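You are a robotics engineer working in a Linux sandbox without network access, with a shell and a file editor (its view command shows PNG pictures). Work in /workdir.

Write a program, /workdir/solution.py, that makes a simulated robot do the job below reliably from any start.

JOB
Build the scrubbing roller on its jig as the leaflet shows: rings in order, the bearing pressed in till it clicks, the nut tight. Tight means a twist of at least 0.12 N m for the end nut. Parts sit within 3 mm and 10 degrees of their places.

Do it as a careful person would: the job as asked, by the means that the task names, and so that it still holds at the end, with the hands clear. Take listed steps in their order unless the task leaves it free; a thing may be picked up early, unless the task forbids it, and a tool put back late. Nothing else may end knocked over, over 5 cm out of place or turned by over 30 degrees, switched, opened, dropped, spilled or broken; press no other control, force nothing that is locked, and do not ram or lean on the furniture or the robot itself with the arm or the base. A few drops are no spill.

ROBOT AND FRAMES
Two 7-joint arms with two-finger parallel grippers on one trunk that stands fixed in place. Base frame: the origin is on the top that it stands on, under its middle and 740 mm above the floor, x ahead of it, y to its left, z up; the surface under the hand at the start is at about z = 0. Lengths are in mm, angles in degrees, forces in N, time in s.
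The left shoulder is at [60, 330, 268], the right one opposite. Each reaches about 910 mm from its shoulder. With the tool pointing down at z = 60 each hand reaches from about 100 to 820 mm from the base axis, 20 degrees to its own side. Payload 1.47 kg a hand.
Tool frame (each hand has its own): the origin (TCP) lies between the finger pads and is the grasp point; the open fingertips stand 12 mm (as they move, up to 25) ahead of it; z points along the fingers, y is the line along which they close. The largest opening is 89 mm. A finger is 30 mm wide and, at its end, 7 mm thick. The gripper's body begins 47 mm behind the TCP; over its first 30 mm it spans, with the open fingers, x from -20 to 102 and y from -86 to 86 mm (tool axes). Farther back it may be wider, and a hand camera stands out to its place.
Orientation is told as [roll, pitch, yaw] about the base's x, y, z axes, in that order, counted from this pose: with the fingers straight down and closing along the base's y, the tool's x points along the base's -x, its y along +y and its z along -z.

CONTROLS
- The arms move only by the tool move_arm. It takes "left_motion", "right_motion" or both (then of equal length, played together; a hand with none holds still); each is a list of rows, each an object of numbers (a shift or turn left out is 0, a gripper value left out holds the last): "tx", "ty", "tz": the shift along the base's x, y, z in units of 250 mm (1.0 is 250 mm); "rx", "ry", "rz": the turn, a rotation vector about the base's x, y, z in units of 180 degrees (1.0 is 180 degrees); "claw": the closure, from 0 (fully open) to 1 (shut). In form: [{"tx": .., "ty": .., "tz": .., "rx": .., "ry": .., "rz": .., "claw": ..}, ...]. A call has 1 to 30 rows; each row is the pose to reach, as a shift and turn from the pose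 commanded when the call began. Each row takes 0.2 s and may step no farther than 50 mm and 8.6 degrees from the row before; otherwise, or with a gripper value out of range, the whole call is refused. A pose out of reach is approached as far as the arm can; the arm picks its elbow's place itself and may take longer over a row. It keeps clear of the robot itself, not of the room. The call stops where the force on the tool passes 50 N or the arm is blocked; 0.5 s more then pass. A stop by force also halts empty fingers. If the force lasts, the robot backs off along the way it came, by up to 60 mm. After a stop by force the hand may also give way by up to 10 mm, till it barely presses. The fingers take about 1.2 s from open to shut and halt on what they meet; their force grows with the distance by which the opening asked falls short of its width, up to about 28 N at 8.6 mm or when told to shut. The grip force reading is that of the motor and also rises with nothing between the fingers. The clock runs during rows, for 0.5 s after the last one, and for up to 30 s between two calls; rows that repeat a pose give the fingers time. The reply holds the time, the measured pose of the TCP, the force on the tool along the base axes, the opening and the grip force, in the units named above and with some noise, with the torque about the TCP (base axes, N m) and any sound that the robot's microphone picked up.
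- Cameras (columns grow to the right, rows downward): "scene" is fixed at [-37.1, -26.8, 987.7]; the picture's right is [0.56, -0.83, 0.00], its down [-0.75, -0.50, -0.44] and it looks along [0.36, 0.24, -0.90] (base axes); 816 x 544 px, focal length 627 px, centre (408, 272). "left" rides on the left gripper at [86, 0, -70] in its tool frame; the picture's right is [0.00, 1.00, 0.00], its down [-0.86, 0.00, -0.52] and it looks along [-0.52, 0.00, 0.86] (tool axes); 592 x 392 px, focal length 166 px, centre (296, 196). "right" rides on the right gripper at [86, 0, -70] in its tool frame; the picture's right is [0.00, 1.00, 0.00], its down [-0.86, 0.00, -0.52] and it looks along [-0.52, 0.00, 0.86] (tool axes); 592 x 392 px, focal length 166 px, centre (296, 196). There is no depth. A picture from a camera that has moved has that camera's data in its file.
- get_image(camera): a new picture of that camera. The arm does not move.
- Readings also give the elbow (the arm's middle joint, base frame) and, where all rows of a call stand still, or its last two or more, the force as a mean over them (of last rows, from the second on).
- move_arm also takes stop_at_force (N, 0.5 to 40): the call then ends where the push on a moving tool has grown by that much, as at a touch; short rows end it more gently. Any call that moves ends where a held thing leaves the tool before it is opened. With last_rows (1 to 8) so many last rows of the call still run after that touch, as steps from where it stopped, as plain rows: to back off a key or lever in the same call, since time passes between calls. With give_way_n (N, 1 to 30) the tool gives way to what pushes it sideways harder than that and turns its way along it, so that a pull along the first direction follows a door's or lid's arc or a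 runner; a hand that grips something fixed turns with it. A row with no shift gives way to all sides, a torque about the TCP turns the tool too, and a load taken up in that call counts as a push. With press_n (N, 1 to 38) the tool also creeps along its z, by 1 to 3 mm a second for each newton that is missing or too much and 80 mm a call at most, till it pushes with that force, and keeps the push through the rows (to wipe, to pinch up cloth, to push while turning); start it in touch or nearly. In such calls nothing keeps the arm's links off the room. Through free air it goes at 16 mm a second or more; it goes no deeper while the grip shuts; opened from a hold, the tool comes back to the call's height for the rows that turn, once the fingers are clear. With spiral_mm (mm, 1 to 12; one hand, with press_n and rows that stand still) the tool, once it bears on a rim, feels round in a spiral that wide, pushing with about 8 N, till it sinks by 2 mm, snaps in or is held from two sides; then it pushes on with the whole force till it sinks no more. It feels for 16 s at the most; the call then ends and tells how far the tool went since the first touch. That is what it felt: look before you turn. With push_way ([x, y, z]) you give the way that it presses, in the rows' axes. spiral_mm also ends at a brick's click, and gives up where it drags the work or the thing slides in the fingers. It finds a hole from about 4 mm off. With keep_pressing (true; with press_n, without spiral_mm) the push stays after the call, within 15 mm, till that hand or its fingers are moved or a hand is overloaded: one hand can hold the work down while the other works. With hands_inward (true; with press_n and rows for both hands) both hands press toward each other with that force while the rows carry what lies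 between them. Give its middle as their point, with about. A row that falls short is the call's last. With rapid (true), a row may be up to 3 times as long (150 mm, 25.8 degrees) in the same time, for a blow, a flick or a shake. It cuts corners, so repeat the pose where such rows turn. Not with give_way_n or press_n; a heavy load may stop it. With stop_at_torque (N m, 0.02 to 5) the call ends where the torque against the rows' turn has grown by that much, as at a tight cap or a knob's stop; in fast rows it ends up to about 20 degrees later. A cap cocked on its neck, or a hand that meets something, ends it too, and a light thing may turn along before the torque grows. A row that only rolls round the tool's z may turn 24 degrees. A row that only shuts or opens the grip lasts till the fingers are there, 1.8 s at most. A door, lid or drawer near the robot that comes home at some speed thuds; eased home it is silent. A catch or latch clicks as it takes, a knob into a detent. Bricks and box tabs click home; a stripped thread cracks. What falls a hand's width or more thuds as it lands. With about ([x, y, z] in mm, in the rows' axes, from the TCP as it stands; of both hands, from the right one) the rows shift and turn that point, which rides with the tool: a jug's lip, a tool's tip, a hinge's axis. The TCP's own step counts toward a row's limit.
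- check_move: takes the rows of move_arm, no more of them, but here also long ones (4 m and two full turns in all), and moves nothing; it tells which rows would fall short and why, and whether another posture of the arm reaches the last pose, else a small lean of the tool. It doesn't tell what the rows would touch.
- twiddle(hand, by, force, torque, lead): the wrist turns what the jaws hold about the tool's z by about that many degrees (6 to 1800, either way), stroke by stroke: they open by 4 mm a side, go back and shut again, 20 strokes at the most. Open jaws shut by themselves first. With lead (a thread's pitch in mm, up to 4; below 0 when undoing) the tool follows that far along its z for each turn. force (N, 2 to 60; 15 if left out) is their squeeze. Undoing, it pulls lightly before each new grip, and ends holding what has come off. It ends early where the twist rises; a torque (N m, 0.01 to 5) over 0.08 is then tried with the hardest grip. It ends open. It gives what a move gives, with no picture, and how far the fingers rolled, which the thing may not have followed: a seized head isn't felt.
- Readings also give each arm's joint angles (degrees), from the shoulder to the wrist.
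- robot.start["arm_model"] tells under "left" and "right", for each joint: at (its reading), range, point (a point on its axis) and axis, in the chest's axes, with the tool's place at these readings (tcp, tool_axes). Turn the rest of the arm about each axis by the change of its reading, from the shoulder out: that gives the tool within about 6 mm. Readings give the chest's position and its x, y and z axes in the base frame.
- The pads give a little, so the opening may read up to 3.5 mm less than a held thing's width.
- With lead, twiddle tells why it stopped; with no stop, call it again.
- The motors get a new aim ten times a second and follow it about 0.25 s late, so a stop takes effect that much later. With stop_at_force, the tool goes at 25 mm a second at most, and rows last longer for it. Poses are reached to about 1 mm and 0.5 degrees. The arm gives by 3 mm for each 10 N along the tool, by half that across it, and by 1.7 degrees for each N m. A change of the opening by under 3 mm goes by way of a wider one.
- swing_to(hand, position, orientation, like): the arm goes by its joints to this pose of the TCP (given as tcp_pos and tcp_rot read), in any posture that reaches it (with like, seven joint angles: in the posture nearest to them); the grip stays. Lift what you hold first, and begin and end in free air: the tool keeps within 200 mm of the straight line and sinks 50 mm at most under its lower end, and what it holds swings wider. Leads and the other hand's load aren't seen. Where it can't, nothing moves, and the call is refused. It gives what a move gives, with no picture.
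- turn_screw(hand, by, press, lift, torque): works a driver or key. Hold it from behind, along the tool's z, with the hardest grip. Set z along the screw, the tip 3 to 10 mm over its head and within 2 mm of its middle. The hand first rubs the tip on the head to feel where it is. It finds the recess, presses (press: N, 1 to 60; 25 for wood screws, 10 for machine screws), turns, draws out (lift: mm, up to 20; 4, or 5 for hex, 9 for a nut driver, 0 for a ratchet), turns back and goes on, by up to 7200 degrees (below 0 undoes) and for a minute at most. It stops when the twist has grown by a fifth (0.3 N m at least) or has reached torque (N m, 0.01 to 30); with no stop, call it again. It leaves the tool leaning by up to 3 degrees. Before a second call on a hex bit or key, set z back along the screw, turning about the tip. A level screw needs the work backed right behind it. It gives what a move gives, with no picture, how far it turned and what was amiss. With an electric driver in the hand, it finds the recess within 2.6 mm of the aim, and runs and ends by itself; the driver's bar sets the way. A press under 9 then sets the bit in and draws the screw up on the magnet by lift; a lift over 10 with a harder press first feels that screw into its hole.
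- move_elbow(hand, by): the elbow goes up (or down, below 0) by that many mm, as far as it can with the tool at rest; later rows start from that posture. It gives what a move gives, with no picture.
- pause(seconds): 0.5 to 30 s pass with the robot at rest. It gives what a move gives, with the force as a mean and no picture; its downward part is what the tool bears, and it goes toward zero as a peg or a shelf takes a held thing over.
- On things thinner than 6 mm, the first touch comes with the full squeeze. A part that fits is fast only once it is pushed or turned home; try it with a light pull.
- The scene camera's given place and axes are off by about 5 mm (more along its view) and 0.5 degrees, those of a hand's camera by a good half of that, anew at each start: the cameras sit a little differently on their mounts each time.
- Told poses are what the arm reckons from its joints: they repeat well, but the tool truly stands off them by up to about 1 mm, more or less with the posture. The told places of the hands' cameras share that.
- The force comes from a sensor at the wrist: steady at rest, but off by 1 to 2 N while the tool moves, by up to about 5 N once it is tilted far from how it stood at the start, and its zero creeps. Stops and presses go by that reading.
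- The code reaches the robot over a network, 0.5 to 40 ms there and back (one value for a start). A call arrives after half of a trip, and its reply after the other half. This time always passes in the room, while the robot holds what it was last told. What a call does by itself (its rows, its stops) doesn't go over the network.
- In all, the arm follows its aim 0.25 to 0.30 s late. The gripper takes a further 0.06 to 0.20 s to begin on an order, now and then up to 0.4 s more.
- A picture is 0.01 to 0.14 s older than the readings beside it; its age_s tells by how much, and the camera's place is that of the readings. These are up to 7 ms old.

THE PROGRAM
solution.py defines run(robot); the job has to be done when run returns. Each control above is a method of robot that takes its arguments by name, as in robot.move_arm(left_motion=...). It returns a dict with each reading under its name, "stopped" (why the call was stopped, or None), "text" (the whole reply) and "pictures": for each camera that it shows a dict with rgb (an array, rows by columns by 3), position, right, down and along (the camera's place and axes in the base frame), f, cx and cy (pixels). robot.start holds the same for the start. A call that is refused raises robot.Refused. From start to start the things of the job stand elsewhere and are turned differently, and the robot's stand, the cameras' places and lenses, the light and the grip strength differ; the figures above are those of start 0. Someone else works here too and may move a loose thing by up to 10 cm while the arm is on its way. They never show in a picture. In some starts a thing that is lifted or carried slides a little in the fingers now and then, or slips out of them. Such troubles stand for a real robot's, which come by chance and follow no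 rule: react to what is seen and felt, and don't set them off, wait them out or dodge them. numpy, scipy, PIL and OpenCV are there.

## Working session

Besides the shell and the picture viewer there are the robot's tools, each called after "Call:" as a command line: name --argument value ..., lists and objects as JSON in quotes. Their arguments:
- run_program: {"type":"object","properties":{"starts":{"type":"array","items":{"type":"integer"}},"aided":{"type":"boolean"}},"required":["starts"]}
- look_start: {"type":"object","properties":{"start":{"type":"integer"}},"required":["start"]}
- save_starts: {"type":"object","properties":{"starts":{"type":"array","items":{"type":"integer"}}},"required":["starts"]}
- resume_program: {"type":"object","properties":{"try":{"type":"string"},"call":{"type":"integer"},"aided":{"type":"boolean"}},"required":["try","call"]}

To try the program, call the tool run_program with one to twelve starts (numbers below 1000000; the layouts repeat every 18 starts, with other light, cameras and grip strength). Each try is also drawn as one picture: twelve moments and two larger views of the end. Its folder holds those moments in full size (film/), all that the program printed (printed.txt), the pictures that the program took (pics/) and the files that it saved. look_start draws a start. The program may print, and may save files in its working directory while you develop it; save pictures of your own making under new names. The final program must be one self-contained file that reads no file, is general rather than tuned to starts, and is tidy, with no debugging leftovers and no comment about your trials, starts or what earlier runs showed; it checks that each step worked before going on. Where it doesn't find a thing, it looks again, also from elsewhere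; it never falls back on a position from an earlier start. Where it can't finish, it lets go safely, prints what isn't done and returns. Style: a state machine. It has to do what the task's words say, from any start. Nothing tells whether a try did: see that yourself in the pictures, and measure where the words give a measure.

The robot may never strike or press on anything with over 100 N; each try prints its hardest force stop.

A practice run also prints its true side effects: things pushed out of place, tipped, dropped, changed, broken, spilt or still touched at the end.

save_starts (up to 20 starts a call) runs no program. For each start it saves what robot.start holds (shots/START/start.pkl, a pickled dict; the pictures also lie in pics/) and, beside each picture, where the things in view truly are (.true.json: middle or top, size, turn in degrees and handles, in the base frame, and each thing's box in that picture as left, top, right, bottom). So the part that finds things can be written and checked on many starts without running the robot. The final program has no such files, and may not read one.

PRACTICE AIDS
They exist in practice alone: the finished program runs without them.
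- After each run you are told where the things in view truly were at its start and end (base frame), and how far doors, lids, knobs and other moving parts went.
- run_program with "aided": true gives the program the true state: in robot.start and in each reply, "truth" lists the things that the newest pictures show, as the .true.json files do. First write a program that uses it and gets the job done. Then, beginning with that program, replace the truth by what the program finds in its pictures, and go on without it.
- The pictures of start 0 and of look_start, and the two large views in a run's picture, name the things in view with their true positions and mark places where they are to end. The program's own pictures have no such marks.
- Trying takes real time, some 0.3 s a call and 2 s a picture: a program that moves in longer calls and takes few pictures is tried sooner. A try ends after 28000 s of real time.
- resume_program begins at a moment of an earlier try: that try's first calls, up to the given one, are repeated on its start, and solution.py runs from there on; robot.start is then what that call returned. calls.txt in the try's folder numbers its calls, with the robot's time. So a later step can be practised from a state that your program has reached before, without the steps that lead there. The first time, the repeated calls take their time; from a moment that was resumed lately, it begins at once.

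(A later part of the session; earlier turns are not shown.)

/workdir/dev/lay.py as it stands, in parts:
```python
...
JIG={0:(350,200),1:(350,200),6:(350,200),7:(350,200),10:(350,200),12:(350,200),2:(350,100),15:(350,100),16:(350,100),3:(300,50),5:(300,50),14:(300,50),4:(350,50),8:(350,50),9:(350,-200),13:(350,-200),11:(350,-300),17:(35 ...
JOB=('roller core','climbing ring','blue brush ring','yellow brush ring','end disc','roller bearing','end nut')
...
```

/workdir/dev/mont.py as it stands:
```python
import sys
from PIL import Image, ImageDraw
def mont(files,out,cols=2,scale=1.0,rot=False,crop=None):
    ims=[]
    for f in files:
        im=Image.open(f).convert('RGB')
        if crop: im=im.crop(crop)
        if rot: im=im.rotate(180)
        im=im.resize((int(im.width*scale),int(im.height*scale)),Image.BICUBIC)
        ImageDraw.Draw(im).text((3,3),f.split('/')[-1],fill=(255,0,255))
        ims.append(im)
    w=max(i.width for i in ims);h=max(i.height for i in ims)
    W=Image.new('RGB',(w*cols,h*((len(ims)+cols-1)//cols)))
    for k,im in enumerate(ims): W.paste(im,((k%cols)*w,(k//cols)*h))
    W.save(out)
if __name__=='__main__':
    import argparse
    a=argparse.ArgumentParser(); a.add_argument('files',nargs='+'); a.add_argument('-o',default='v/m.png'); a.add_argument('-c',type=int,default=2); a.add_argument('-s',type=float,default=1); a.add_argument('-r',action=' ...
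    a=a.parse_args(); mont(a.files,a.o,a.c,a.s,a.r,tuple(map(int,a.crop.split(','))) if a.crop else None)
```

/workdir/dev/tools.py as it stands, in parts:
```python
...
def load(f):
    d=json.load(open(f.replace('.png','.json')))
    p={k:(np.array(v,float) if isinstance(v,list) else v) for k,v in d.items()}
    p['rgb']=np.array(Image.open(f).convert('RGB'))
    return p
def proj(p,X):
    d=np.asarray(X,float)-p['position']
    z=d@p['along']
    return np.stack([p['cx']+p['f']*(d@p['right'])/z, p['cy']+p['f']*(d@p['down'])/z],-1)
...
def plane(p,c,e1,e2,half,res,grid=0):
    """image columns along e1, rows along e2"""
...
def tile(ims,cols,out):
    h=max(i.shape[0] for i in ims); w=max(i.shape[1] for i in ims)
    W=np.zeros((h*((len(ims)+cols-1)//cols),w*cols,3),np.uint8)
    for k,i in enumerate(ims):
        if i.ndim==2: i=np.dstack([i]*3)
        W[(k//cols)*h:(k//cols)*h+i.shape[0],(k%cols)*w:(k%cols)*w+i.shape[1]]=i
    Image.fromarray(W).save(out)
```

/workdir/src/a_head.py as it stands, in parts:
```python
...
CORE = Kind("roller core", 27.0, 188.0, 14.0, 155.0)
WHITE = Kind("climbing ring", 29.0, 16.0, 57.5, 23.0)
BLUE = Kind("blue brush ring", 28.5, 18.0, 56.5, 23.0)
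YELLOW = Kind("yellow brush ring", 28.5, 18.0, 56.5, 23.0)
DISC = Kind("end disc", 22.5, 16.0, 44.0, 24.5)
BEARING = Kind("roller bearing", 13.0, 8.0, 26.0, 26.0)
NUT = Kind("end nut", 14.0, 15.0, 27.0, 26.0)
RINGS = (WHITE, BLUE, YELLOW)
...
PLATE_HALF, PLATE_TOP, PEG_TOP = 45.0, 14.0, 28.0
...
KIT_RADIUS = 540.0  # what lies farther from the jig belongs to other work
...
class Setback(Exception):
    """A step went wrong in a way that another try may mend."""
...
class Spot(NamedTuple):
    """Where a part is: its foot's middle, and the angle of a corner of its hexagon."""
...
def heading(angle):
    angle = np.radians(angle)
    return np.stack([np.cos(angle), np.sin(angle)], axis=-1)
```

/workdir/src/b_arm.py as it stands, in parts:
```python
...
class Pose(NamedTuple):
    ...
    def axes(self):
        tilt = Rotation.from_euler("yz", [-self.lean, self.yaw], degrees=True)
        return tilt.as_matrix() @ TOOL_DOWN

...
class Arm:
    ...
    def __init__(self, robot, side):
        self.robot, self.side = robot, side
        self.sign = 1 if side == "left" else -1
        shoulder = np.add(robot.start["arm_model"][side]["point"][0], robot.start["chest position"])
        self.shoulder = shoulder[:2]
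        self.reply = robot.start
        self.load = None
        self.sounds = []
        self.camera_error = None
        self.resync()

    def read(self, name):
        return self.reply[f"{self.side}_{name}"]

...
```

```bash
cd /workdir; stat -c '%y %n' runs/016_start0/pics/00[0-9]_scene.png runs/016_start0/log.json runs/016_start0/film.png runs/016_start3/pics/00[0-9]_scene.png runs/016_start3/film.png; cd runs/016_start3/pics; ls | sort -n | tail -n +260 | xargs rm -f; cd /workdir; sed -n '1,70p;183,232p' runs/016_start0/printed.txt | cut -c1-170
```

```text
1970-01-01 00:00:00.000000000 +0000 runs/016_start0/pics/000_scene.png
1970-01-01 00:00:00.000000000 +0000 runs/016_start0/pics/005_scene.png
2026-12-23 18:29:15.394472091 +0000 runs/016_start0/log.json
1970-01-01 00:00:00.000000000 +0000 runs/016_start0/film.png
1970-01-01 00:00:00.000000000 +0000 runs/016_start3/pics/000_scene.png
1970-01-01 00:00:00.000000000 +0000 runs/016_start3/pics/007_scene.png
1970-01-01 00:00:00.000000000 +0000 runs/016_start3/film.png
[0] survey   
    3 l [173.0, 639.6, 329.9] [0.3, 0.0, -110.0] F [0.1, 0.2, 0.2] gap 88.8  
    9 r [344.3, -570.7, 330.0] [-0.1, 0.2, 172.5] F [-0.3, -0.2, 0.1] gap 88.8  
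    11 r [172.4, -639.8, 329.9] [-0.3, 0.0, 109.8] F [-0.3, 0.1, 0.2] gap 88.8  
    pic#0 scene 
[0] find roller core  
[0] calibrate   
    12 l [173.2, 639.9, 330.1] [0.2, 0.0, -109.8] F [-0.6, -0.4, 0.3] gap 60.0  
    18 l [370.2, 254.3, 266.3] [-0.2, -0.3, 59.4] F [0.2, 0.0, 0.2] gap 60.0  
    19 l [349.6, 200.1, 258.2] [0.0, 0.1, 35.8] F [0.2, -0.2, 0.4] gap 60.0  
    pic#1 left 
    27 l [350.0, 200.6, 74.5] [0.0, 0.2, 36.0] F [0.0, -0.1, 0.2] gap 60.0 {'stop_at_force': 6} 
    pic#2 left 
    28 l [349.9, 200.2, 257.6] [-0.1, 0.1, 36.0] F [-0.2, -0.5, -0.1] gap 60.0  
    33 l [350.3, 200.0, 257.8] [0.1, -0.1, -174.0] F [0.1, 0.1, 0.4] gap 60.0  
    pic#3 left 
    40 l [350.1, 200.4, 74.8] [0.1, -0.1, -174.2] F [0.0, 0.2, 1.0] gap 60.0 {'stop_at_force': 6} 
    pic#4 left 
    42 l [350.0, 200.2, 257.5] [0.1, 0.0, -174.2] F [0.3, 0.1, -0.1] gap 60.0  
    45 l [350.1, 200.3, 257.9] [-0.1, -0.1, -84.1] F [0.0, -0.4, 0.1] gap 60.0  
    pic#5 left 
    53 l [350.1, 199.6, 75.3] [-0.1, -0.1, -84.2] F [0.2, -0.6, 0.2] gap 60.0 {'stop_at_force': 6} 
    pic#6 left 
    54 l [349.7, 200.0, 258.4] [0.0, -0.2, -84.2] F [0.2, 0.2, 0.1] gap 60.0  
[0] find roller core  
    58 l [172.9, 640.4, 329.7] [0.0, 0.2, -110.0] F [0.6, -0.1, 0.4] gap 60.0  
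[0] calibrate   
    59 r [173.1, -640.0, 329.9] [-0.2, 0.0, 110.0] F [-0.1, 0.0, 0.1] gap 60.0  
    64 r [531.3, -75.1, 275.8] [0.0, 0.0, 141.0] F [-0.6, 0.0, 0.1] gap 60.0  
    67 r [350.7, 199.1, 258.1] [0.3, 0.0, 151.2] F [-0.1, -0.2, -0.3] gap 60.0  
    pic#7 right 
    75 r [350.2, 200.4, 74.5] [0.3, -0.1, 151.2] F [-0.4, -0.2, 0.1] gap 60.0 {'stop_at_force': 6} 
    pic#8 right 
    76 r [349.6, 199.8, 257.5] [0.2, -0.1, 151.2] F [-0.3, 0.0, -0.1] gap 60.0  
    78 r [350.4, 199.9, 257.9] [0.2, -0.1, -148.3] F [-0.2, 0.1, -0.1] gap 60.0  
    pic#9 right 
    86 r [350.1, 199.5, 74.8] [0.2, -0.1, -148.5] F [-0.1, -0.2, 0.3] gap 60.0 {'stop_at_force': 6} 
    pic#10 right 
    88 r [350.2, 200.0, 257.1] [0.2, -0.1, -148.5] F [-0.3, 0.3, -0.5] gap 60.0  
    92 r [350.8, 200.2, 258.4] [0.1, 0.1, 1.2] F [-0.2, -0.3, -0.1] gap 60.0  
    pic#11 right 
    100 r [349.6, 200.5, 74.6] [0.0, 0.1, 1.5] F [-0.2, 0.2, -0.1] gap 60.0 {'stop_at_force': 6} 
    pic#12 right 
    102 r [350.6, 199.7, 257.7] [0.0, 0.1, 1.5] F [0.2, 0.0, -0.2] gap 60.0  
[0] find roller core  
[0] approach  [395.0, 89.0, 0.0, 165.0] 
    103 r [350.4, 199.8, 257.9] [0.0, 0.1, 1.5] F [-0.2, -0.2, -0.2] gap 44.0  
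    106 r [395.3, 88.6, 257.6] [0.0, -0.1, -128.7] F [-0.2, 0.0, -0.1] gap 44.0  
    pic#13 right 
[0] close_in   
    108 r [395.0, 88.9, 225.5] [0.0, -0.2, -128.5] F [0.0, 0.2, -0.2] gap 44.0 {'stop_at_force': 5} 
    pic#14 right 
    112 r [395.1, 88.9, 155.0] [0.0, -0.2, -128.5] F [-0.3, 0.1, 0.0] gap 44.0 {'stop_at_force': 5} 
    pic#15 right 
[0] take  [395.0, 89.0, 0.0, 165.0] 
    113 r [395.1, 88.9, 155.1] [0.0, -0.2, -128.5] F [-0.3, 0.2, 0.1] gap 14.8  
    115 r [395.1, 88.9, 155.0] [0.0, -0.2, -128.5] F [-0.4, 0.0, 0.3] gap 43.6  
    116 r [395.2, 88.8, 154.9] [0.0, -0.1, -113.7] F [-0.1, 0.4, 0.2] gap 43.6 {'stop_at_force': 4.0} 
    117 r [395.2, 88.7, 154.6] [0.1, -0.1, -113.7] F [-0.3, 0.4, 0.3] gap 16.0  
    119 r [395.6, 88.6, 155.7] [0.1, -0.1, -113.7] F [-0.4, 0.3, -0.3] gap 44.0  
    120 r [394.6, 89.2, 155.5] [0.0, 0.2, -143.6] F [-0.4, 0.2, 0.5] gap 44.0 {'stop_at_force': 4.0} 
    122 r [395.3, 89.0, 155.1] [0.0, 0.2, -143.7] F [0.1, 0.0, 0.3] gap 15.2  
    123 r [395.3, 89.0, 155.1] [0.0, 0.2, -143.7] F [-0.1, 0.3, 0.1] gap 44.0  
    125 r [395.5, 89.0, 154.7] [0.0, 0.0, -98.6] F [-0.3, 0.3, 0.0] gap 44.0 {'stop_at_force': 4.0} 
    126 r [395.4, 89.0, 154.6] [0.0, 0.0, -98.6] F [-0.2, 0.4, -0.1] gap 16.0  
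    128 r [395.4, 89.0, 154.6] [0.0, 0.0, -98.7] F [-0.4, 0.1, -0.2] gap 44.0  
    130 r [395.3, 89.3, 155.6] [-0.2, 0.3, -159.0] F [-0.1, 0.1, 0.2] gap 44.0 {'stop_at_force': 4.0} 
    132 r [395.0, 89.1, 154.6] [-0.1, 0.0, -158.8] F [-0.2, 0.0, 0.0] gap 16.0  
    133 r [395.0, 89.1, 154.6] [-0.1, 0.0, -158.8] F [-0.3, -0.2, 0.0] gap 44.0  
Setback: the jaws did not close well on the roller core.
[0] recover   
    250 r [395.0, 89.5, 257.7] [-0.1, 0.0, -158.7] F [0.1, -0.1, -0.2] gap 44.0  
[0] find roller core  
[0] approach  [395.0, 90.0, 0.0, 166.0] 
    251 r [395.2, 89.8, 258.2] [-0.1, 0.0, -158.7] F [0.0, -0.1, -0.2] gap 44.0  
    253 r [395.1, 90.0, 258.4] [-0.1, 0.0, -128.4] F [0.0, -0.6, 0.1] gap 44.0  
    pic#28 right 
[0] close_in   
    255 r [395.1, 90.1, 224.8] [-0.1, 0.0, -128.6] F [-0.2, -0.1, 0.2] gap 44.0 {'stop_at_force': 5} 
    pic#29 right 
    258 r [394.5, 90.5, 154.6] [-0.1, 0.0, -128.6] F [-0.1, 0.0, 0.1] gap 44.0 {'stop_at_force': 5} 
    pic#30 right 
[0] take  [395.0, 90.0, 0.0, 166.0] 
    259 r [394.5, 90.5, 154.5] [-0.1, 0.0, -128.6] F [0.1, -0.1, 0.1] gap 14.4  
[0] carry   
    260 r [394.9, 90.1, 199.7] [-0.1, 0.0, -128.6] F [-0.2, -0.3, -0.9] gap 14.4  
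    262 r [350.1, 200.0, 200.0] [0.1, 0.1, -90.3] F [0.0, -0.1, -0.8] gap 14.4  
[0] line_up   
    pic#31 right [([-0.1, -0.2, 61.0], 0, -3)]
[0] fit_core   
    263 r [350.0, 200.0, 189.6] [0.1, 0.2, -89.8] F [0.0, -0.3, -0.7] gap 14.4  
    265 r [349.8, 199.9, 168.6] [0.0, 0.2, -89.8] F [0.1, -0.2, 0.4] gap 14.4 {'stop_at_force': 4.0} ['stopped in row 10 (right hand): the force on the tool changed by as
    266 r [349.8, 199.9, 168.6] [0.0, 0.2, -89.8] F [-0.2, -0.1, 0.0] gap 44.4  
    268 r [350.5, 199.9, 258.1] [0.1, 0.2, -89.8] F [-0.2, -0.5, -0.1] gap 44.4  
[0] check   (real 146s)
    pic#32 right 
[1] find climbing ring  
[1] approach  [457.0, 328.0, 0.0, -172.0] 
    273 r [377.8, -570.3, 311.5] [-0.2, -0.1, 150.0] F [0.2, 0.0, 0.1] gap 44.4  
    275 r [172.6, -640.1, 329.4] [0.1, -0.2, 109.8] F [0.1, 0.1, 0.3] gap 44.4  
    276 l [173.3, 640.1, 329.7] [-0.1, 0.2, -110.0] F [0.7, -0.3, 0.9] gap 80.0  
    279 l [457.5, 327.3, 258.2] [-0.4, 0.2, 179.6] F [0.7, -0.2, 1.1] gap 80.0  
    pic#33 left 
[1] close_in   
    288 l [456.9, 328.1, 62.7] [-0.3, 0.2, 179.8] F [0.5, -0.1, 0.1] gap 80.0 {'stop_at_force': 5} 
    pic#34 left 
    290 l [456.9, 328.0, 23.0] [-0.3, 0.3, 179.8] F [0.8, -0.3, 0.7] gap 80.0 {'stop_at_force': 5} 
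    pic#35 left 
[1] take  [457.0, 328.0, 0.0, -172.0] 
    292 l [457.1, 328.0, 22.8] [-0.1, -0.1, 179.8] F [0.8, -0.8, 1.1] gap 58.0  
[1] carry   
    294 l [456.3, 328.2, 257.4] [-0.1, -0.2, 179.8] F [0.3, -0.6, -0.1] gap 58.0  
    296 l [349.8, 200.4, 258.0] [-0.3, 0.0, 141.6] F [0.9, -0.4, 0.0] gap 58.0  
[1] line_up   
    pic#36 left [([0.4, 0.3, 15.0], 0, 8)]
[1] fit_ring   
    297 l [350.0, 200.3, 231.1] [0.0, 0.1, 141.7] F [0.6, -0.4, 0.2] gap 58.0  
    302 l [350.2, 200.2, 159.1] [0.0, 0.1, 141.7] F [0.7, -0.8, 0.5] gap 58.0 {'stop_at_force': 4.0} 
    303 l [350.2, 200.3, 159.0] [0.0, 0.1, 141.7] F [0.9, -0.7, 0.5] gap 79.6  ['heard: thud']
[1] check   (real 165s)
```

```bash
cd /workdir; cat > dev/data.py <<'EOF'
import json,glob,os,numpy as np,sys
sys.path.insert(0,os.path.dirname(__file__))
from tools import *
def entries(run):
    L=json.load(open(f'{run}/log.json'))
    fs=sorted([f for f in glob.glob(f'{run}/pics/*.png') if not os.path.basename(f).startswith('000_')],key=lambda f:int(os.path.basename(f).split('_')[0]))
    assert len(fs)==len(L),(len(fs),len(L))
    for i,(e,f) in enumerate(zip(L,fs)): e['file']=f; e['i']=i; e['run']=run
    return L
EOF
python3 - <<'EOF'
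import sys; sys.path.insert(0,'dev')
from data import *
from mont import mont
L=entries('runs/016_start0')
print([(e['i'],e['step'],e['state'][:5]) for e in L if e['step']!=3 and e['i']>28])
mont([L[i]['file'] for i in (1,2,8,10,29,31)],'v/m.png',2,1.0,True)
Image.open(L[0]['file']).save('v/s.png')
EOF
```

```text
[(29, 0, 'close'), (30, 0, 'close'), (31, 0, 'line_'), (32, 0, 'check'), (33, 1, 'appro'), (34, 1, 'close'), (35, 1, 'close'), (36, 1, 'line_'), (37, 1, 'check'), (38, 2, 'appro'), (39, 2, 'close'), (40, 2, 'close'), (41, 2, 'line_'), (42, 2, 'check'), (85, 4, 'appro'), (86, 4, 'close'), (87, 4, 'close'), (88, 4, 'line_'), (89, 4, 'check'), (90, 5, 'appro'), (91, 5, 'close'), (92, 5, 'appro'), (93, 5, 'close'), (94, 5, 'close'), (95, 5, 'line_'), (96, 5, 'check'), (97, 6, 'appro'), (98, 6, 'close'), (99, 6, 'close'), (100, 6, 'line_'), (101, 6, 'check'), (102, 7, 'appro'), (103, 7, 'close'), (104, 7, 'close'), (105, 7, 'line_'), (106, 7, 'check'), (107, 8, 'appro'), (108, 8, 'close'), (109, 8, 'close'), (110, 8, 'line_'), (111, 8, 'check'), (112, 9, 'appro'), (113, 9, 'close'), (114, 9, 'close'), (115, 9, 'line_'), (116, 9, 'check'), (117, 10, 'appro'), (118, 10, 'close'), (119, 10, 'close'), (120, 10, 'line_'), (121, 10, 'check'), (122, 11, 'appro'), (123, 11, 'close'), (124, 11, 'close'), (125, 11, 'line_'), (126, 11, 'check')]
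```

View /workdir/v/m.png

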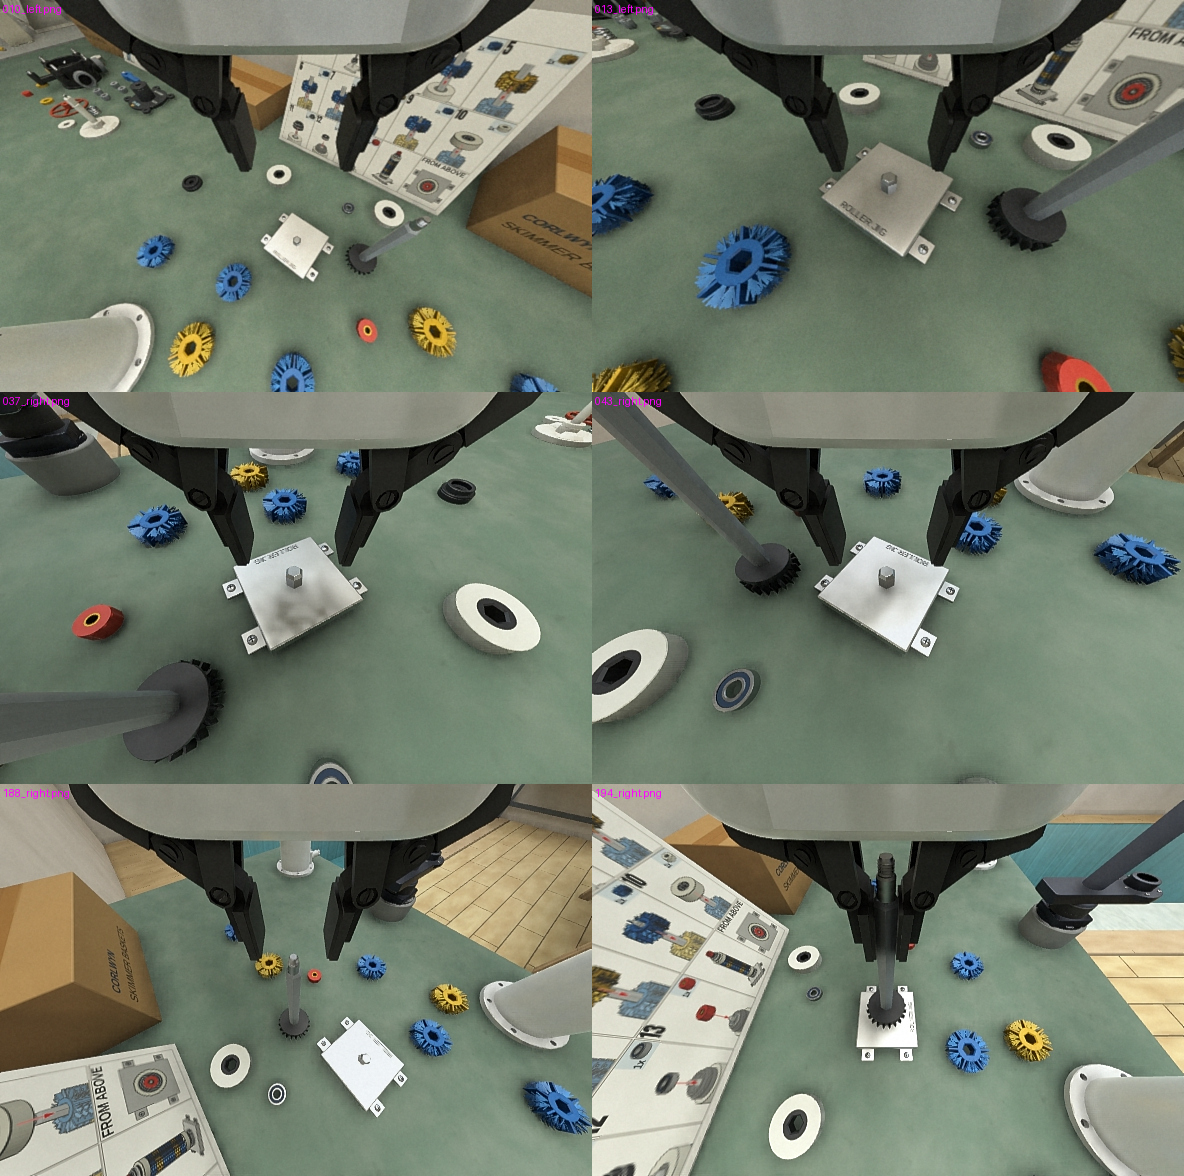

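```bash
cd /workdir; python3 - <<'EOF'
import sys; sys.path.insert(0,'dev')
from data import *
L=entries('runs/016_start0')
ims=[top(load(L[i]['file']),[350,200,14],66,0.45,0) for i in (2,4,8,10,12,9,7,0)]
tile(ims,4,'v/m.png')
names={1:'climbing ring',2:'blue brush ring',6:'yellow brush ring',9:'end disc',10:'roller bearing',11:'end nut'}
ims=[]
for st,n in names.items():
    E=[e for e in L if e['step']==st][-4:]
    for e in E:
        tcp=np.array(e['tcp']); ts=[t for t in e['truth'] if t['name']==n]
        t=min(ts,key=lambda t:np.linalg.norm(np.array(t['centre'])-tcp))
        c=[*t['centre'][:2],t['centre'][2]+t['size'][2]/2 if e['state']!='x' else 0]
        h=36 if st<9 else 28 if st==9 else 20
        ims.append(gam(top(load(e['file']),c,h,h/74),0.8 if st!=9 else 0.55))
tile(ims,8,'v/n.png')
EOF
```

```text
(no output)
```

View /workdir/v/m.png

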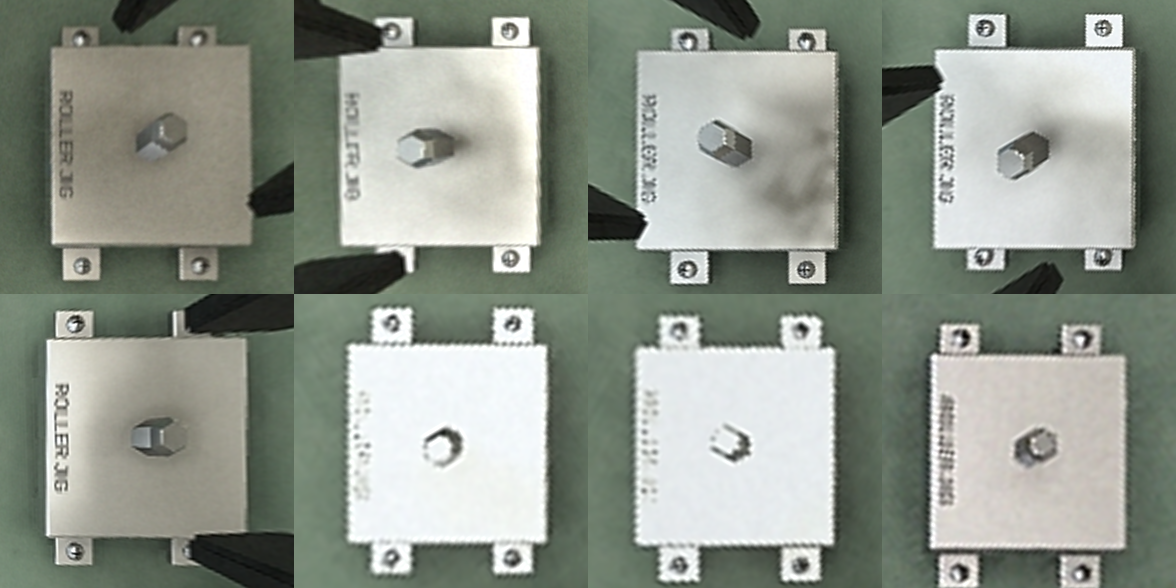

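View /workdir/v/n.png

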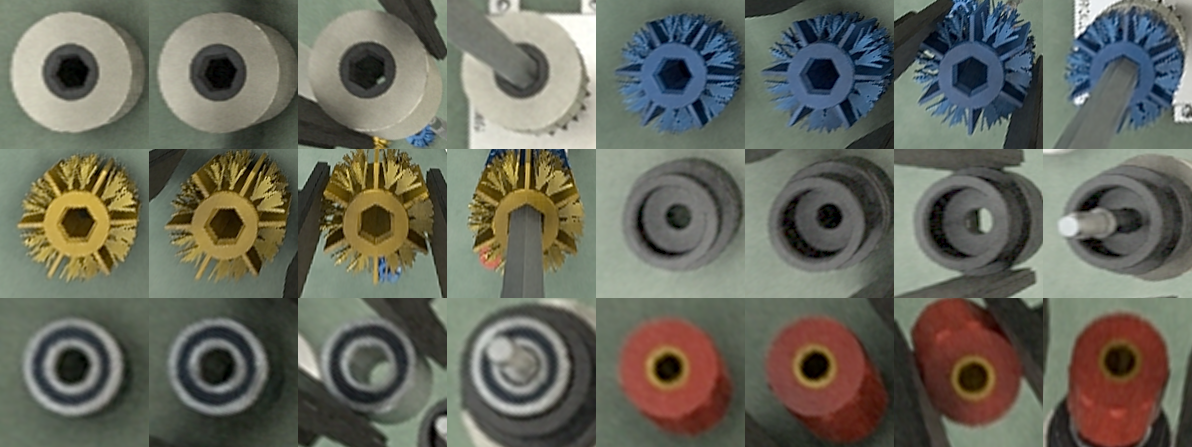

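Call:
save_starts --starts '[118,119,120,121,122,123,124,125,126,127,128,129,130,131,132,133,134,135]'

```text
shots/118: start.pkl, pics/000_scene.true.json, pics/000_right.true.json, pics/000_left.true.json
shots/119: start.pkl, pics/000_scene.true.json, pics/000_right.true.json, pics/000_left.true.json
shots/120: start.pkl, pics/000_scene.true.json, pics/000_right.true.json, pics/000_left.true.json
shots/121: start.pkl, pics/000_scene.true.json, pics/000_right.true.json, pics/000_left.true.json
shots/122: start.pkl, pics/000_scene.true.json, pics/000_right.true.json, pics/000_left.true.json
shots/123: start.pkl, pics/000_scene.true.json, pics/000_right.true.json, pics/000_left.true.json
shots/124: start.pkl, pics/000_scene.true.json, pics/000_right.true.json, pics/000_left.true.json
shots/125: start.pkl, pics/000_scene.true.json, pics/000_right.true.json, pics/000_left.true.json
shots/126: start.pkl, pics/000_scene.true.json, pics/000_right.true.json, pics/000_left.true.json
shots/127: start.pkl, pics/000_scene.true.json, pics/000_right.true.json, pics/000_left.true.json
shots/128: start.pkl, pics/000_scene.true.json, pics/000_right.true.json, pics/000_left.true.json
shots/129: start.pkl, pics/000_scene.true.json, pics/000_right.true.json, pics/000_left.true.json
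shots/130: start.pkl, pics/000_scene.true.json, pics/000_right.true.json, pics/000_left.true.json
shots/131: start.pkl, pics/000_scene.true.json, pics/000_right.true.json, pics/000_left.true.json
shots/132: start.pkl, pics/000_scene.true.json, pics/000_right.true.json, pics/000_left.true.json
shots/133: start.pkl, pics/000_scene.true.json, pics/000_right.true.json, pics/000_left.true.json
shots/134: start.pkl, pics/000_scene.true.json, pics/000_right.true.json, pics/000_left.true.json
shots/135: start.pkl, pics/000_scene.true.json, pics/000_right.true.json, pics/000_left.true.json
```

```bash
cd /workdir; cat >> dev/data.py <<'EOF'
from lay import JIG,JOB
def shots():
    out=[]
    for d in sorted(glob.glob('shots/*'),key=lambda d:int(d.split('/')[1])):
        s=int(d.split('/')[1])
        T={}
        for c in ('scene','left','right'):
            for t in json.load(open(f'{d}/pics/000_{c}.true.json'))['things']: T[(t['name'],tuple(t['centre']))]=t
        for c in ('scene','left','right'):
            own=json.load(open(f'{d}/pics/000_{c}.true.json'))['things']
            out.append(dict(file=f'{d}/pics/000_{c}.png',cam=c,start=s,truth=own,all=list(T.values()),jig=[*JIG[s%18],0,0],step=0,state='start',load=None))
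    return out
EOF
python3 - <<'EOF'
import sys; sys.path.insert(0,'dev')
from data import *
import collections
S=shots(); print(len(S))
R=collections.defaultdict(list); M=[]
for e in S:
    p=load(e['file']); im=top(p,[300,e['jig'][1],0],(250,400),4).reshape(-1,3).astype(float)+1
    g=(im[:,1]>1.1*im[:,0])&(im[:,1]>1.02*im[:,2])
    m=np.median(im[g],0); M.append([*m,m[0]/m[1],m[2]/m[1]])
    l=np.log(im[g]/m); M[-1]+=[np.std(l[:,0]-l[:,1]),np.std(l[:,2]-l[:,1]),*np.percentile(l[:,1],[2,98])]
    for t in e['truth']:
        if t['name'] in JOB and 'box' in t:
            r={'climbing ring':21,'roller core':17,'end disc':12,'roller bearing':9,'end nut':9}.get(t['name'],15)
            a=np.linspace(0,6.28,24); z=min(t['size'][2],20)
            uv=np.round(np.array([(t['box'][0]+t['box'][2])/2,(t['box'][1]+t['box'][3])/2])+proj(p,np.c_[t['centre'][0]+r*np.cos(a),t['centre'][1]+r*np.sin(a),np.full(24,z)])-proj(p,[*t['centre'][:2],t['centre'][2]])).astype(int)
            if uv.min()<0 or (uv[:,0]>=p['rgb'].shape[1]).any() or (uv[:,1]>=p['rgb'].shape[0]).any() or t['name']=='roller core': continue
            c=np.log((np.median(p['rgb'][uv[:,1],uv[:,0]],0)+1)/m); R[t['name']].append([c[0]-c[1],c[2]-c[1],c[1]])
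np.set_printoptions(precision=2,suppress=True,linewidth=150)
print(np.percentile(M,[0,5,50,95,100],axis=0))
for k,v in R.items(): print(k,len(v)); print(np.percentile(v,[3,15,50,85,97],axis=0).T)
EOF
```

```text
108
[[ 70.    81.    72.     0.82   0.82   0.01   0.01  -0.62   0.08]
 [ 77.    88.35  78.05   0.83   0.83   0.01   0.01  -0.42   0.09]
 [101.5  117.5  103.5    0.86   0.89   0.02   0.02  -0.3    0.12]
 [122.65 143.3  128.     0.9    0.93   0.03   0.03  -0.23   0.15]
 [129.   147.   138.     0.91   0.95   0.04   0.05  -0.19   0.19]]
climbing ring 159
[[0.13 0.14 0.15 0.16 0.17]
 [0.06 0.06 0.07 0.08 0.11]
 [0.49 0.54 0.59 0.64 0.66]]
blue brush ring 336
[[-0.54 -0.48 -0.4  -0.26 -0.19]
 [ 0.48  0.52  0.57  0.61  0.62]
 [-0.43 -0.31 -0.19 -0.06  0.02]]
yellow brush ring 162
[[ 0.3   0.33  0.35  0.37  0.38]
 [-1.01 -0.94 -0.8  -0.67 -0.62]
 [ 0.07  0.17  0.28  0.38  0.43]]
end disc 97
[[ 0.09  0.11  0.13  0.15  0.17]
 [ 0.11  0.13  0.15  0.18  0.2 ]
 [-1.27 -1.11 -0.94 -0.49 -0.26]]
roller bearing 88
[[-0.05  0.02  0.08  0.12  0.15]
 [ 0.09  0.14  0.19  0.29  0.37]
 [-1.23 -0.84 -0.51 -0.1   0.17]]
end nut 101
[[ 0.74  0.9   1.    1.12  1.18]
 [-0.17 -0.15 -0.11 -0.04 -0.  ]
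 [-0.61 -0.52 -0.44 -0.31 -0.08]]
```

```bash
cd /workdir/src; cat > c_eye.py <<'EOF'
# ---------------------------------------------------------------- seeing

class View:
    """A picture and the pose of its camera, mended by the camera's known error."""

    def __init__(self, picture, error=None):
        self.rgb = np.asarray(picture["rgb"], np.float32)
        self.focal = picture["f"]
        self.centre = np.array([picture["cx"], picture["cy"]]) - 0.5
        self.told_position = np.array(picture["position"], float)
        self.told_axes = np.array([picture["right"], picture["down"], picture["along"]], float).T
        self.mend(np.zeros(6) if error is None else error)

    def mend(self, error):
        """The error is a shift and a turn (rotation vector) in the camera's own axes."""
        self.position = self.told_position + self.told_axes @ error[:3]
        self.axes = self.told_axes @ Rotation.from_rotvec(error[3:], degrees=True).as_matrix()

    def pixels(self, points):
        local = (points - self.position) @ self.axes
        return self.centre + self.focal * local[..., :2] / np.maximum(local[..., 2:], 1.0)

    def on_level(self, pixels, z):
        """Where the rays of the pixels meet a level plane."""
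        rays = np.column_stack([(pixels - self.centre) / self.focal, np.ones(len(pixels))]) @ self.axes.T
        return self.position[:2] + rays[:, :2] * (z - self.position[2]) / rays[:, 2:]

    def sample(self, image, points):
        """An image's values at a two-dimensional array of points; 0 outside the picture."""
        return cv2.remap(image, self.pixels(points).astype(np.float32), None, cv2.INTER_LINEAR)

    @functools.cached_property
    def smooth(self):
        return cv2.GaussianBlur(self.rgb, (0, 0), 0.7)

    @functools.cached_property
    def colours(self):
        """Masks by colour, judged against the green mat so that light and cast drop out."""
        logs = np.log(self.smooth + 3)
        tint = np.dstack([logs[..., 0] - logs[..., 1], logs[..., 2] - logs[..., 1], logs[..., 1]])
        table = self.sample(tint, level_grid((80, 520), (-700, 700), 8, 0)).reshape(-1, 3)
        green = table[(table[:, 0] < -0.05) & (table[:, 1] < 0.03)]
        red, blue, light = np.moveaxis(tint - (np.median(green, axis=0) if len(green) else 0), 2, 0)
        mat = (np.hypot(red, blue) < 0.08) & (light > -0.75) & (light < 0.4)
        grey = ~mat & (np.abs(red - 0.12) < 0.25) & (np.abs(blue - 0.15) < 0.25)
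        masks = {"mat": mat, "grey": grey,
                 "white": grey & (light > 0.25),
                 "dark": (grey & (light < 0.05)) | (light < -1.2),
                 "blue": (red < -0.1) & (blue > 0.3),
                 "yellow": (red < 0.6) & (blue < -0.35),
                 "red": (red > 0.55) & (blue > -0.45)}
        return {name: mask.astype(np.float32) for name, mask in masks.items()}


def level_grid(xs, ys, step, z):
    x, y = np.meshgrid(np.arange(*xs, step), np.arange(*ys, step), indexing="ij")
    return np.dstack([x, y, np.full(x.shape, z)]).astype(float)


def ring_mean(image, inner, outer, step):
    """At each cell, the image's mean over a ring round it."""
    span = np.arange(-math.ceil(outer / step), math.ceil(outer / step) + 1) * step
    radius = np.hypot(span[:, None], span)
    kernel = ((radius >= inner) & (radius <= outer)).astype(np.float32)
    return cv2.filter2D(image, -1, kernel / kernel.sum(), borderType=cv2.BORDER_CONSTANT)


# ---- edges: each is an array of rows (x, y, z, normal x, normal y) about a thing's foot

def circle(radius, z, count=48):
    normals = heading(np.arange(count) * 360 / count)
    return np.column_stack([radius * normals, np.full(count, z), normals])


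def polygon(sides, inradius, z, angle, spread):
    """Points along the sides of a regular polygon whose first side faces this angle."""
    return np.array([[*(inradius * heading(a) + t * heading(a + 90)), z, *heading(a)]
                     for a in angle + np.arange(sides) * 360 / sides for t in spread])


def shaft_sides(view, xy, lengths):
    """The two outlines of the upright core; lengths are (from z, to z, radius)."""
    across = heading(math.degrees(math.atan2(*(xy - view.position[:2])[::-1])) + 90)
    return np.array([[*(side * radius * across), z, *across] for low, high, radius in lengths
                     for z in np.linspace(low, high, 12) for side in (-1, 1)])


def hex_bore(kind, angle):
    return polygon(6, BORE_INRADIUS, kind.height, angle + 30, np.linspace(-3, 3, 7))


def outline(view, spot):
    """The edges of a part that do not depend on how it is turned."""
    circles = [circle(radius, z) for radius, z in CIRCLES[spot.kind]]
    if spot.kind is CORE:
        circles.append(shaft_sides(view, spot.xy, ((45, 120, 7.6), (120, 160, 7.6), (168, 186, 4.6))))
    return np.vstack(circles)


def edge_match(view, edges, places):
    """For each place, how clearly the picture shows these edges there (0 to 1)."""
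    reach = 0.7 * math.dist(view.position, places[0] + edges[:, :3].mean(axis=0)) / view.focal
    points = places[:, None] + edges[:, :3]
    contrasts = []
    for way in (edges[:, 3:], edges[:, :2:-1] * [-1, 1]):
        step = reach * np.column_stack([way, np.zeros(len(way))])
        ahead, behind = view.sample(view.smooth, points + step), view.sample(view.smooth, points - step)
        contrasts.append(np.linalg.norm(ahead - behind, axis=2) / np.sqrt((ahead + behind).sum(axis=2) + 30))
    across = np.maximum(contrasts[0] - contrasts[1], 0)
    return (across / (across + 1.0)).mean(axis=1)


def best_place(view, edges, place, reach):
    """The place within reach, on the same level, at which the edges match best; and the match."""
    for step, span in ((1.0, reach), (0.2, 1.0)):
        places = place + level_grid((-span, span + step / 2), (-span, span + step / 2), step, 0).reshape(-1, 3)
        matches = edge_match(view, edges, places)
        place = places[matches.argmax()]
    return place, matches.max()


def best_angle(view, edges_at, place, angles):
    matches = [edge_match(view, edges_at(angle), place[None])[0] for angle in angles]
    return float(angles[np.argmax(matches)])


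# ---- the jig

def jig_edges(angle):
    lugs = [[*(x * heading(angle) + side * 59 * heading(angle + 90)), 4.0, *heading(angle + 90)]
            for side in (-1, 1) for x in (-33, -30, -27, -24, -21, 21, 24, 27, 30, 33)]
    return np.vstack([polygon(4, PLATE_HALF, PLATE_TOP, angle, np.linspace(-40, 40, 17)), lugs])


def find_jig(view):
    """The bright square plate with mat all round it. The angle is that of a flat of its peg."""
    step = 3.0
    grid = level_grid((120, 560), (-620, 620), step, PLATE_TOP)
    plate, mat = (view.sample(view.colours[name], grid) for name in ("grey", "mat"))
    score = ring_mean(plate, 14, 42, step) ** 2 * ring_mean(mat, 64, 80, step)
    found = []
    for _ in range(3):
        place = grid[np.unravel_index(score.argmax(), score.shape)] * [1, 1, 0]
        score[np.linalg.norm(grid[..., :2] - place[:2], axis=2) < 60] = 0
        near = place + level_grid((-8, 9), (-8, 9), 2, 0).reshape(-1, 3)
        angle = max(range(-90, 90, 4), key=lambda a: edge_match(view, jig_edges(a), near).max())
        place, match = best_place(view, jig_edges(angle), place, 10)
        found.append((match, Spot(None, *place, angle)))
    match, jig = max(found, key=lambda item: item[0])
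    return jig if match > 0.3 else None


def plate_edge_pixels(view, jig, reach):
    """Where the picture has the plate's upper edges, and which side each point belongs to."""
    edges = polygon(4, PLATE_HALF, PLATE_TOP, jig.angle, np.linspace(-41, 41, 28))
    outward = np.column_stack([edges[:, 3:], np.zeros(len(edges))])
    offsets = np.arange(-reach - 1, reach + 1.01, 0.1)
    points = (edges[:, :3] + [jig.x, jig.y, 0])[:, None] + offsets[:, None] * outward[:, None]
    profile = view.sample(view.smooth, points).mean(axis=2)
    fall = -ndimage.gaussian_filter1d(profile, 5, axis=1, order=1)[:, 10:-10]
    best = fall.argmax(axis=1)
    good = (best > 0) & (best < fall.shape[1] - 1) & (fall.max(axis=1) > 0.4)
    return view.pixels(points[np.arange(len(edges)), best + 10])[good], np.repeat(np.arange(4), 28)[good]


def fit_camera(views, jig):
    """A hand camera's error and the jig's place, from views of the plate from several sides."""
    def misfit(values):
        error, xy, angle, glare = values[:6], values[6:8], values[8], values[9]
        parts = [error / [10, 10, 10, 1.5, 1.5, 1.5], [glare]]
        for view, (pixels, sides) in zip(views, seen):
            view.mend(error)
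            size = math.dist(view.position, (*xy, PLATE_TOP)) / view.focal
            out = ((view.on_level(pixels, PLATE_TOP) - xy) * heading(angle + 90 * sides)).sum(axis=1)
            parts.append((out - PLATE_HALF) / size - glare)
        return np.concatenate(parts)

    seen = []
    for view in views:
        place, _ = best_place(view, jig_edges(jig.angle), np.array([jig.x, jig.y, 0.0]), 24)
        seen.append(plate_edge_pixels(view, jig._replace(x=place[0], y=place[1]), 3.0))
    values = np.array([0, 0, 0, 0, 0, 0, jig.x, jig.y, jig.angle, 0], float)
    for loss, scale in (("soft_l1", 0.5), ("cauchy", 0.25), ("cauchy", 0.2)):
        values = optimize.least_squares(misfit, values, loss=loss, f_scale=scale).x
        spread = np.median(np.abs(misfit(values)))
        jig = Spot(None, values[6], values[7], 0.0, values[8])
        seen = [plate_edge_pixels(view, jig, 2.0) for view in views]
    if spread > 0.4 or sum(len(sides) for _, sides in seen) < 150:
        raise Setback("the views of the jig do not agree")
    return values[:6], jig


class Walls:
    """What stands behind the jig (leaflet, cartons), as one block from where the mat ends."""
    STEP, HEIGHT = 4.0, 150.0

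    def __init__(self, view, jig):
        grid = level_grid((jig.x + 70, 900), (-1000, 1000), self.STEP, 0)
        self.corner = grid[0, 0, :2]
        taken = (view.sample(view.colours["mat"], grid) < 0.5).astype(np.uint8)
        taken = cv2.morphologyEx(taken, cv2.MORPH_OPEN, cv2.getStructuringElement(cv2.MORPH_ELLIPSE, (21, 21)))
        self.map = self.STEP * (ndimage.distance_transform_edt(1 - taken) - ndimage.distance_transform_edt(taken))

    def distance(self, points):
        cells = (points[:, :2] - self.corner) / self.STEP
        level = ndimage.map_coordinates(self.map, cells.T, order=1, mode="nearest")
        return np.maximum(level + self.STEP * np.maximum(-cells[:, 0], 0), points[:, 2] - self.HEIGHT)


# ---- the parts

def find_parts(view, jig):
    """The loose parts that a picture shows: patches of the right colour and size, with mat round them."""
    step = 2.5
    span = (-40, 640), (jig.y - KIT_RADIUS, jig.y + KIT_RADIUS)
    grid = level_grid(*span, step, 11)
    masks = {name: view.sample(mask, grid) for name, mask in view.colours.items()}

    def share(name, inner, outer):
        return ring_mean(masks[name], inner, outer, step)

    shaft = np.mean([view.sample(view.colours["grey"], level_grid(*span, step, z))
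                     for z in range(60, 170, 25)], axis=0)
    shaft = cv2.dilate(shaft, np.ones((3, 3)))
    free = np.clip(1.6 * share("mat", 36, 46) - 0.1, 0, 1)
    snug = np.clip(1.8 * share("mat", 19, 27) - 0.6, 0, 1)
    scores = {
        BLUE: share("blue", 9, 26) * np.sqrt(free),
        YELLOW: share("yellow", 9, 26) * free,
        WHITE: share("white", 17, 26) * np.minimum(1.5 * share("dark", 0, 11), 1) * free,
        NUT: np.minimum(1.2 * share("red", 6, 12), 1) * np.sqrt(np.clip(2 * share("mat", 20, 30), 0, 1)),
        BEARING: share("grey", 5, 12) * snug * share("mat", 17, 22),
        DISC: share("dark", 7, 20) * share("mat", 26, 33) * (1 - 0.3 * shaft),
        CORE: share("dark", 10, 26) * free * (0.3 + 0.7 * shaft),
    }
    kinds, stack = list(scores), np.array(list(scores.values()))
    stack[:, np.linalg.norm(grid[..., :2] - view.position[:2], axis=2) > 1.35 * view.position[2]] = 0
    spots = []
    while stack.max() > 0.4:
        kind, row, column = np.unravel_index(stack.argmax(), stack.shape)
        spots.append(Spot(kinds[kind], *grid[row, column, :2], 0.0, float(stack.max())))
        stack[:, np.linalg.norm(grid[..., :2] - spots[-1].xy, axis=2) < kinds[kind].radius + 12] = 0
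    return spots
EOF
cd ..; cat > dev/lib.py <<'EOF'
import sys,os
sys.path.insert(0,'/workdir/dev')
from data import *
src=''.join(open('/workdir/src/'+f).read() for f in ('a_head.py','b_arm.py','c_eye.py'))
exec(compile(src,'src','exec'),globals())
KINDS={k.name:k for k in (CORE,WHITE,BLUE,YELLOW,DISC,BEARING,NUT)}
np.set_printoptions(precision=2,suppress=True,linewidth=170)
def calib(L,side):
    E=[e for e in L if e['state']=='calibrate' and e['cam']==side]
    if not E: return None,None
    j=E[0]['jig']; return fit_camera([View(load(e['file'])) for e in E],Spot(None,j[0],j[1],0,j[3]))
EOF
python3 - <<'EOF'
import sys,time; sys.path.insert(0,'dev')
from lib import *
L=entries('runs/016_start0')
t=time.time(); j=find_jig(View(load(L[0]['file']))); print(j,time.time()-t)
for side in ('left','right'):
    E=[e for e in L if e['state']=='calibrate' and e['cam']==side]
    for idx in ([0,1,2,3,4,5],[1,3,5],[0,2,4],[0,1,3,5],[0,1,2,3]):
        t=time.time(); err,jj=fit_camera([View(load(E[i]['file'])) for i in idx],j)
        v=View(load(E[1]['file'])); p=np.array(E[1]['tcp'])-[0,0,15]; px=v.pixels(p); v.mend(err)
        print(side,idx,err,np.array(jj[1:]),'at held',v.on_level(px[None],p[2])[0]-p[:2],round(time.time()-t,2))
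EOF
```

```text
Spot(kind=None, x=np.float64(349.8), y=np.float64(194.8), z=np.float64(0.0), angle=-2) 0.793170690536499
left [0, 1, 2, 3, 4, 5] [-0.26 -2.23 -0.39 -0.39  0.19  0.15] [350.47 200.26   0.     0.03] at held [-1.45 -1.  ] 0.85
left [1, 3, 5] [ 0.05 -1.3  -1.55 -0.05  0.08  0.65] [350.43 200.17   0.    -0.49] at held [-0.8  -0.74] 0.45
left [0, 2, 4] [-2.79  0.47 -0.76  0.03  0.65  0.13] [350.58 200.47   0.     0.23] at held [ 1.57 -0.75] 0.46
left [0, 1, 3, 5] [-0.22 -2.01 -0.68 -0.32  0.16  0.14] [350.41 200.2    0.     0.04] at held [-1.3  -0.89] 0.55
left [0, 1, 2, 3] [-0.34 -2.17 -0.31 -0.37  0.21  0.1 ] [350.48 200.27   0.     0.1 ] at held [-1.46 -1.  ] 0.55
right [0, 1, 2, 3, 4, 5] [-0.43  0.88  0.64  0.03 -0.36 -0.04] [350.51 200.15   0.    -0.15] at held [-0.24  1.43] 0.78
right [1, 3, 5] [-0.12  3.07 -0.72  0.78 -0.46 -0.08] [350.71 200.12   0.     0.1 ] at held [-1.38  1.92] 0.52
right [0, 2, 4] [-1.22  9.13 -0.45  1.33 -0.23  0.01] [350.48 200.26   0.    -0.36] at held [-6.77  5.66] 0.38
right [0, 1, 3, 5] [-0.52  1.29  0.58  0.16 -0.32 -0.11] [350.61 200.13   0.    -0.01] at held [-0.42  1.5 ] 0.58
right [0, 1, 2, 3] [-0.78  0.18 -0.14 -0.11 -0.34  0.01] [350.64 200.33   0.    -0.22] at held [0.17 1.59] 0.52
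```

```bash
cd /workdir; python3 - <<'EOF'
import sys,time; sys.path.insert(0,'dev')
from lib import *
L=entries('runs/016_start0')
err={s:calib(L,s)[0] for s in ('left','right')}
prim={WHITE:[(14,16),(29,16)],BLUE:[(16,18)],YELLOW:[(16,18)],DISC:[(17.3,16),(13.2,16)],BEARING:[(13,8),(10.7,8),(7.2,8),(5,8)],NUT:[(6,15),(4.2,15),(13.5,15)],CORE:[(23.5,20)]}
ims=[]
for kind in (WHITE,BLUE,DISC,BEARING,NUT,CORE):
    rs=np.arange(2,32,0.2); zs=np.arange(0,25,0.5); acc=np.zeros((len(zs),len(rs))); n=0; hexs=np.zeros(len(rs))
    for e in L:
        if e['cam']=='scene': continue
        v=View(load(e['file']),err[e['cam']])
        for t in e['truth']:
            if t['name']!=kind.name: continue
            p=np.array([*t['centre'][:2],round(t['centre'][2]-kind.height/2) if t['centre'][2]>kind.height/2+1 else 0.])
            if np.linalg.norm(p+[0,0,10]-v.position)>(260 if kind is CORE else 190) or math.dist(p[:2],(350,200))<3 and not e['load']==kind.name: continue
            if p[2]>0 and not e['load']==kind.name: continue
            ed=np.vstack([circle(*c) for c in prim[kind]]+([polygon(6,7.6,18,t['yaw']+30,np.linspace(-3,3,7))] if kind is BLUE else []))
            q,m=best_place(v,ed,p,2)
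            if n>=8: break
            n+=1
            for j,r in enumerate(rs):
                acc[:,j]+=edge_match(v,circle(r,0),q+np.c_[0*zs,0*zs,zs])
                hexs[j]+=edge_match(v,polygon(6,r,kind.height,t['yaw']+30,np.linspace(-3,3,7)),q[None])[0]
    acc/=n
    mx=(acc==ndimage.maximum_filter(acc,(7,7)))&(acc>0.22)
    print(kind.name,n,sorted([(round(acc[i,j],2).item(),round(rs[j],1).item(),zs[i].item()) for i,j in zip(*np.nonzero(mx))],reverse=True)[:9])
    if kind in RINGS: print('hex',np.c_[rs,hexs/n][22:40].T)
EOF
```

```text
climbing ring 8 [(0.47, 13.6, 16.0), (0.36, 7.6, 15.0), (0.35, 29.2, 16.0), (0.32, 11.0, 19.0), (0.31, 10.6, 12.0)]
hex [[6.4  6.6  6.8  7.   7.2  7.4  7.6  7.8  8.   8.2  8.4  8.6  8.8  9.   9.2  9.4  9.6  9.8 ]
 [0.26 0.29 0.3  0.31 0.32 0.33 0.32 0.32 0.31 0.32 0.32 0.31 0.3  0.28 0.26 0.23 0.19 0.15]]
blue brush ring 8 [(0.5, 7.4, 17.5), (0.34, 15.6, 18.5)]
hex [[6.4  6.6  6.8  7.   7.2  7.4  7.6  7.8  8.   8.2  8.4  8.6  8.8  9.   9.2  9.4  9.6  9.8 ]
 [0.43 0.47 0.5  0.51 0.51 0.51 0.49 0.47 0.45 0.43 0.42 0.42 0.41 0.38 0.35 0.31 0.27 0.22]]
end disc 4 [(0.46, 5.4, 10.5), (0.4, 16.2, 13.0), (0.39, 17.8, 16.5), (0.36, 14.2, 15.5), (0.34, 13.8, 10.5), (0.31, 22.8, 2.5), (0.31, 22.0, 10.0), (0.3, 18.4, 11.0), (0.3, 16.4, 8.0)]
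roller bearing 8 [(0.54, 10.8, 8.0), (0.53, 5.2, 8.0), (0.52, 7.4, 8.0), (0.48, 13.0, 8.0), (0.47, 12.4, 5.5), (0.4, 9.4, 5.0), (0.4, 8.4, 12.0), (0.39, 8.8, 2.5), (0.35, 13.8, 2.5)]
end nut 8 [(0.69, 4.0, 15.0), (0.53, 13.4, 15.0), (0.32, 14.2, 3.5), (0.25, 10.2, 10.0)]
roller core 8 [(0.5, 24.0, 20.5), (0.31, 28.2, 8.0), (0.3, 27.8, 3.0)]
```

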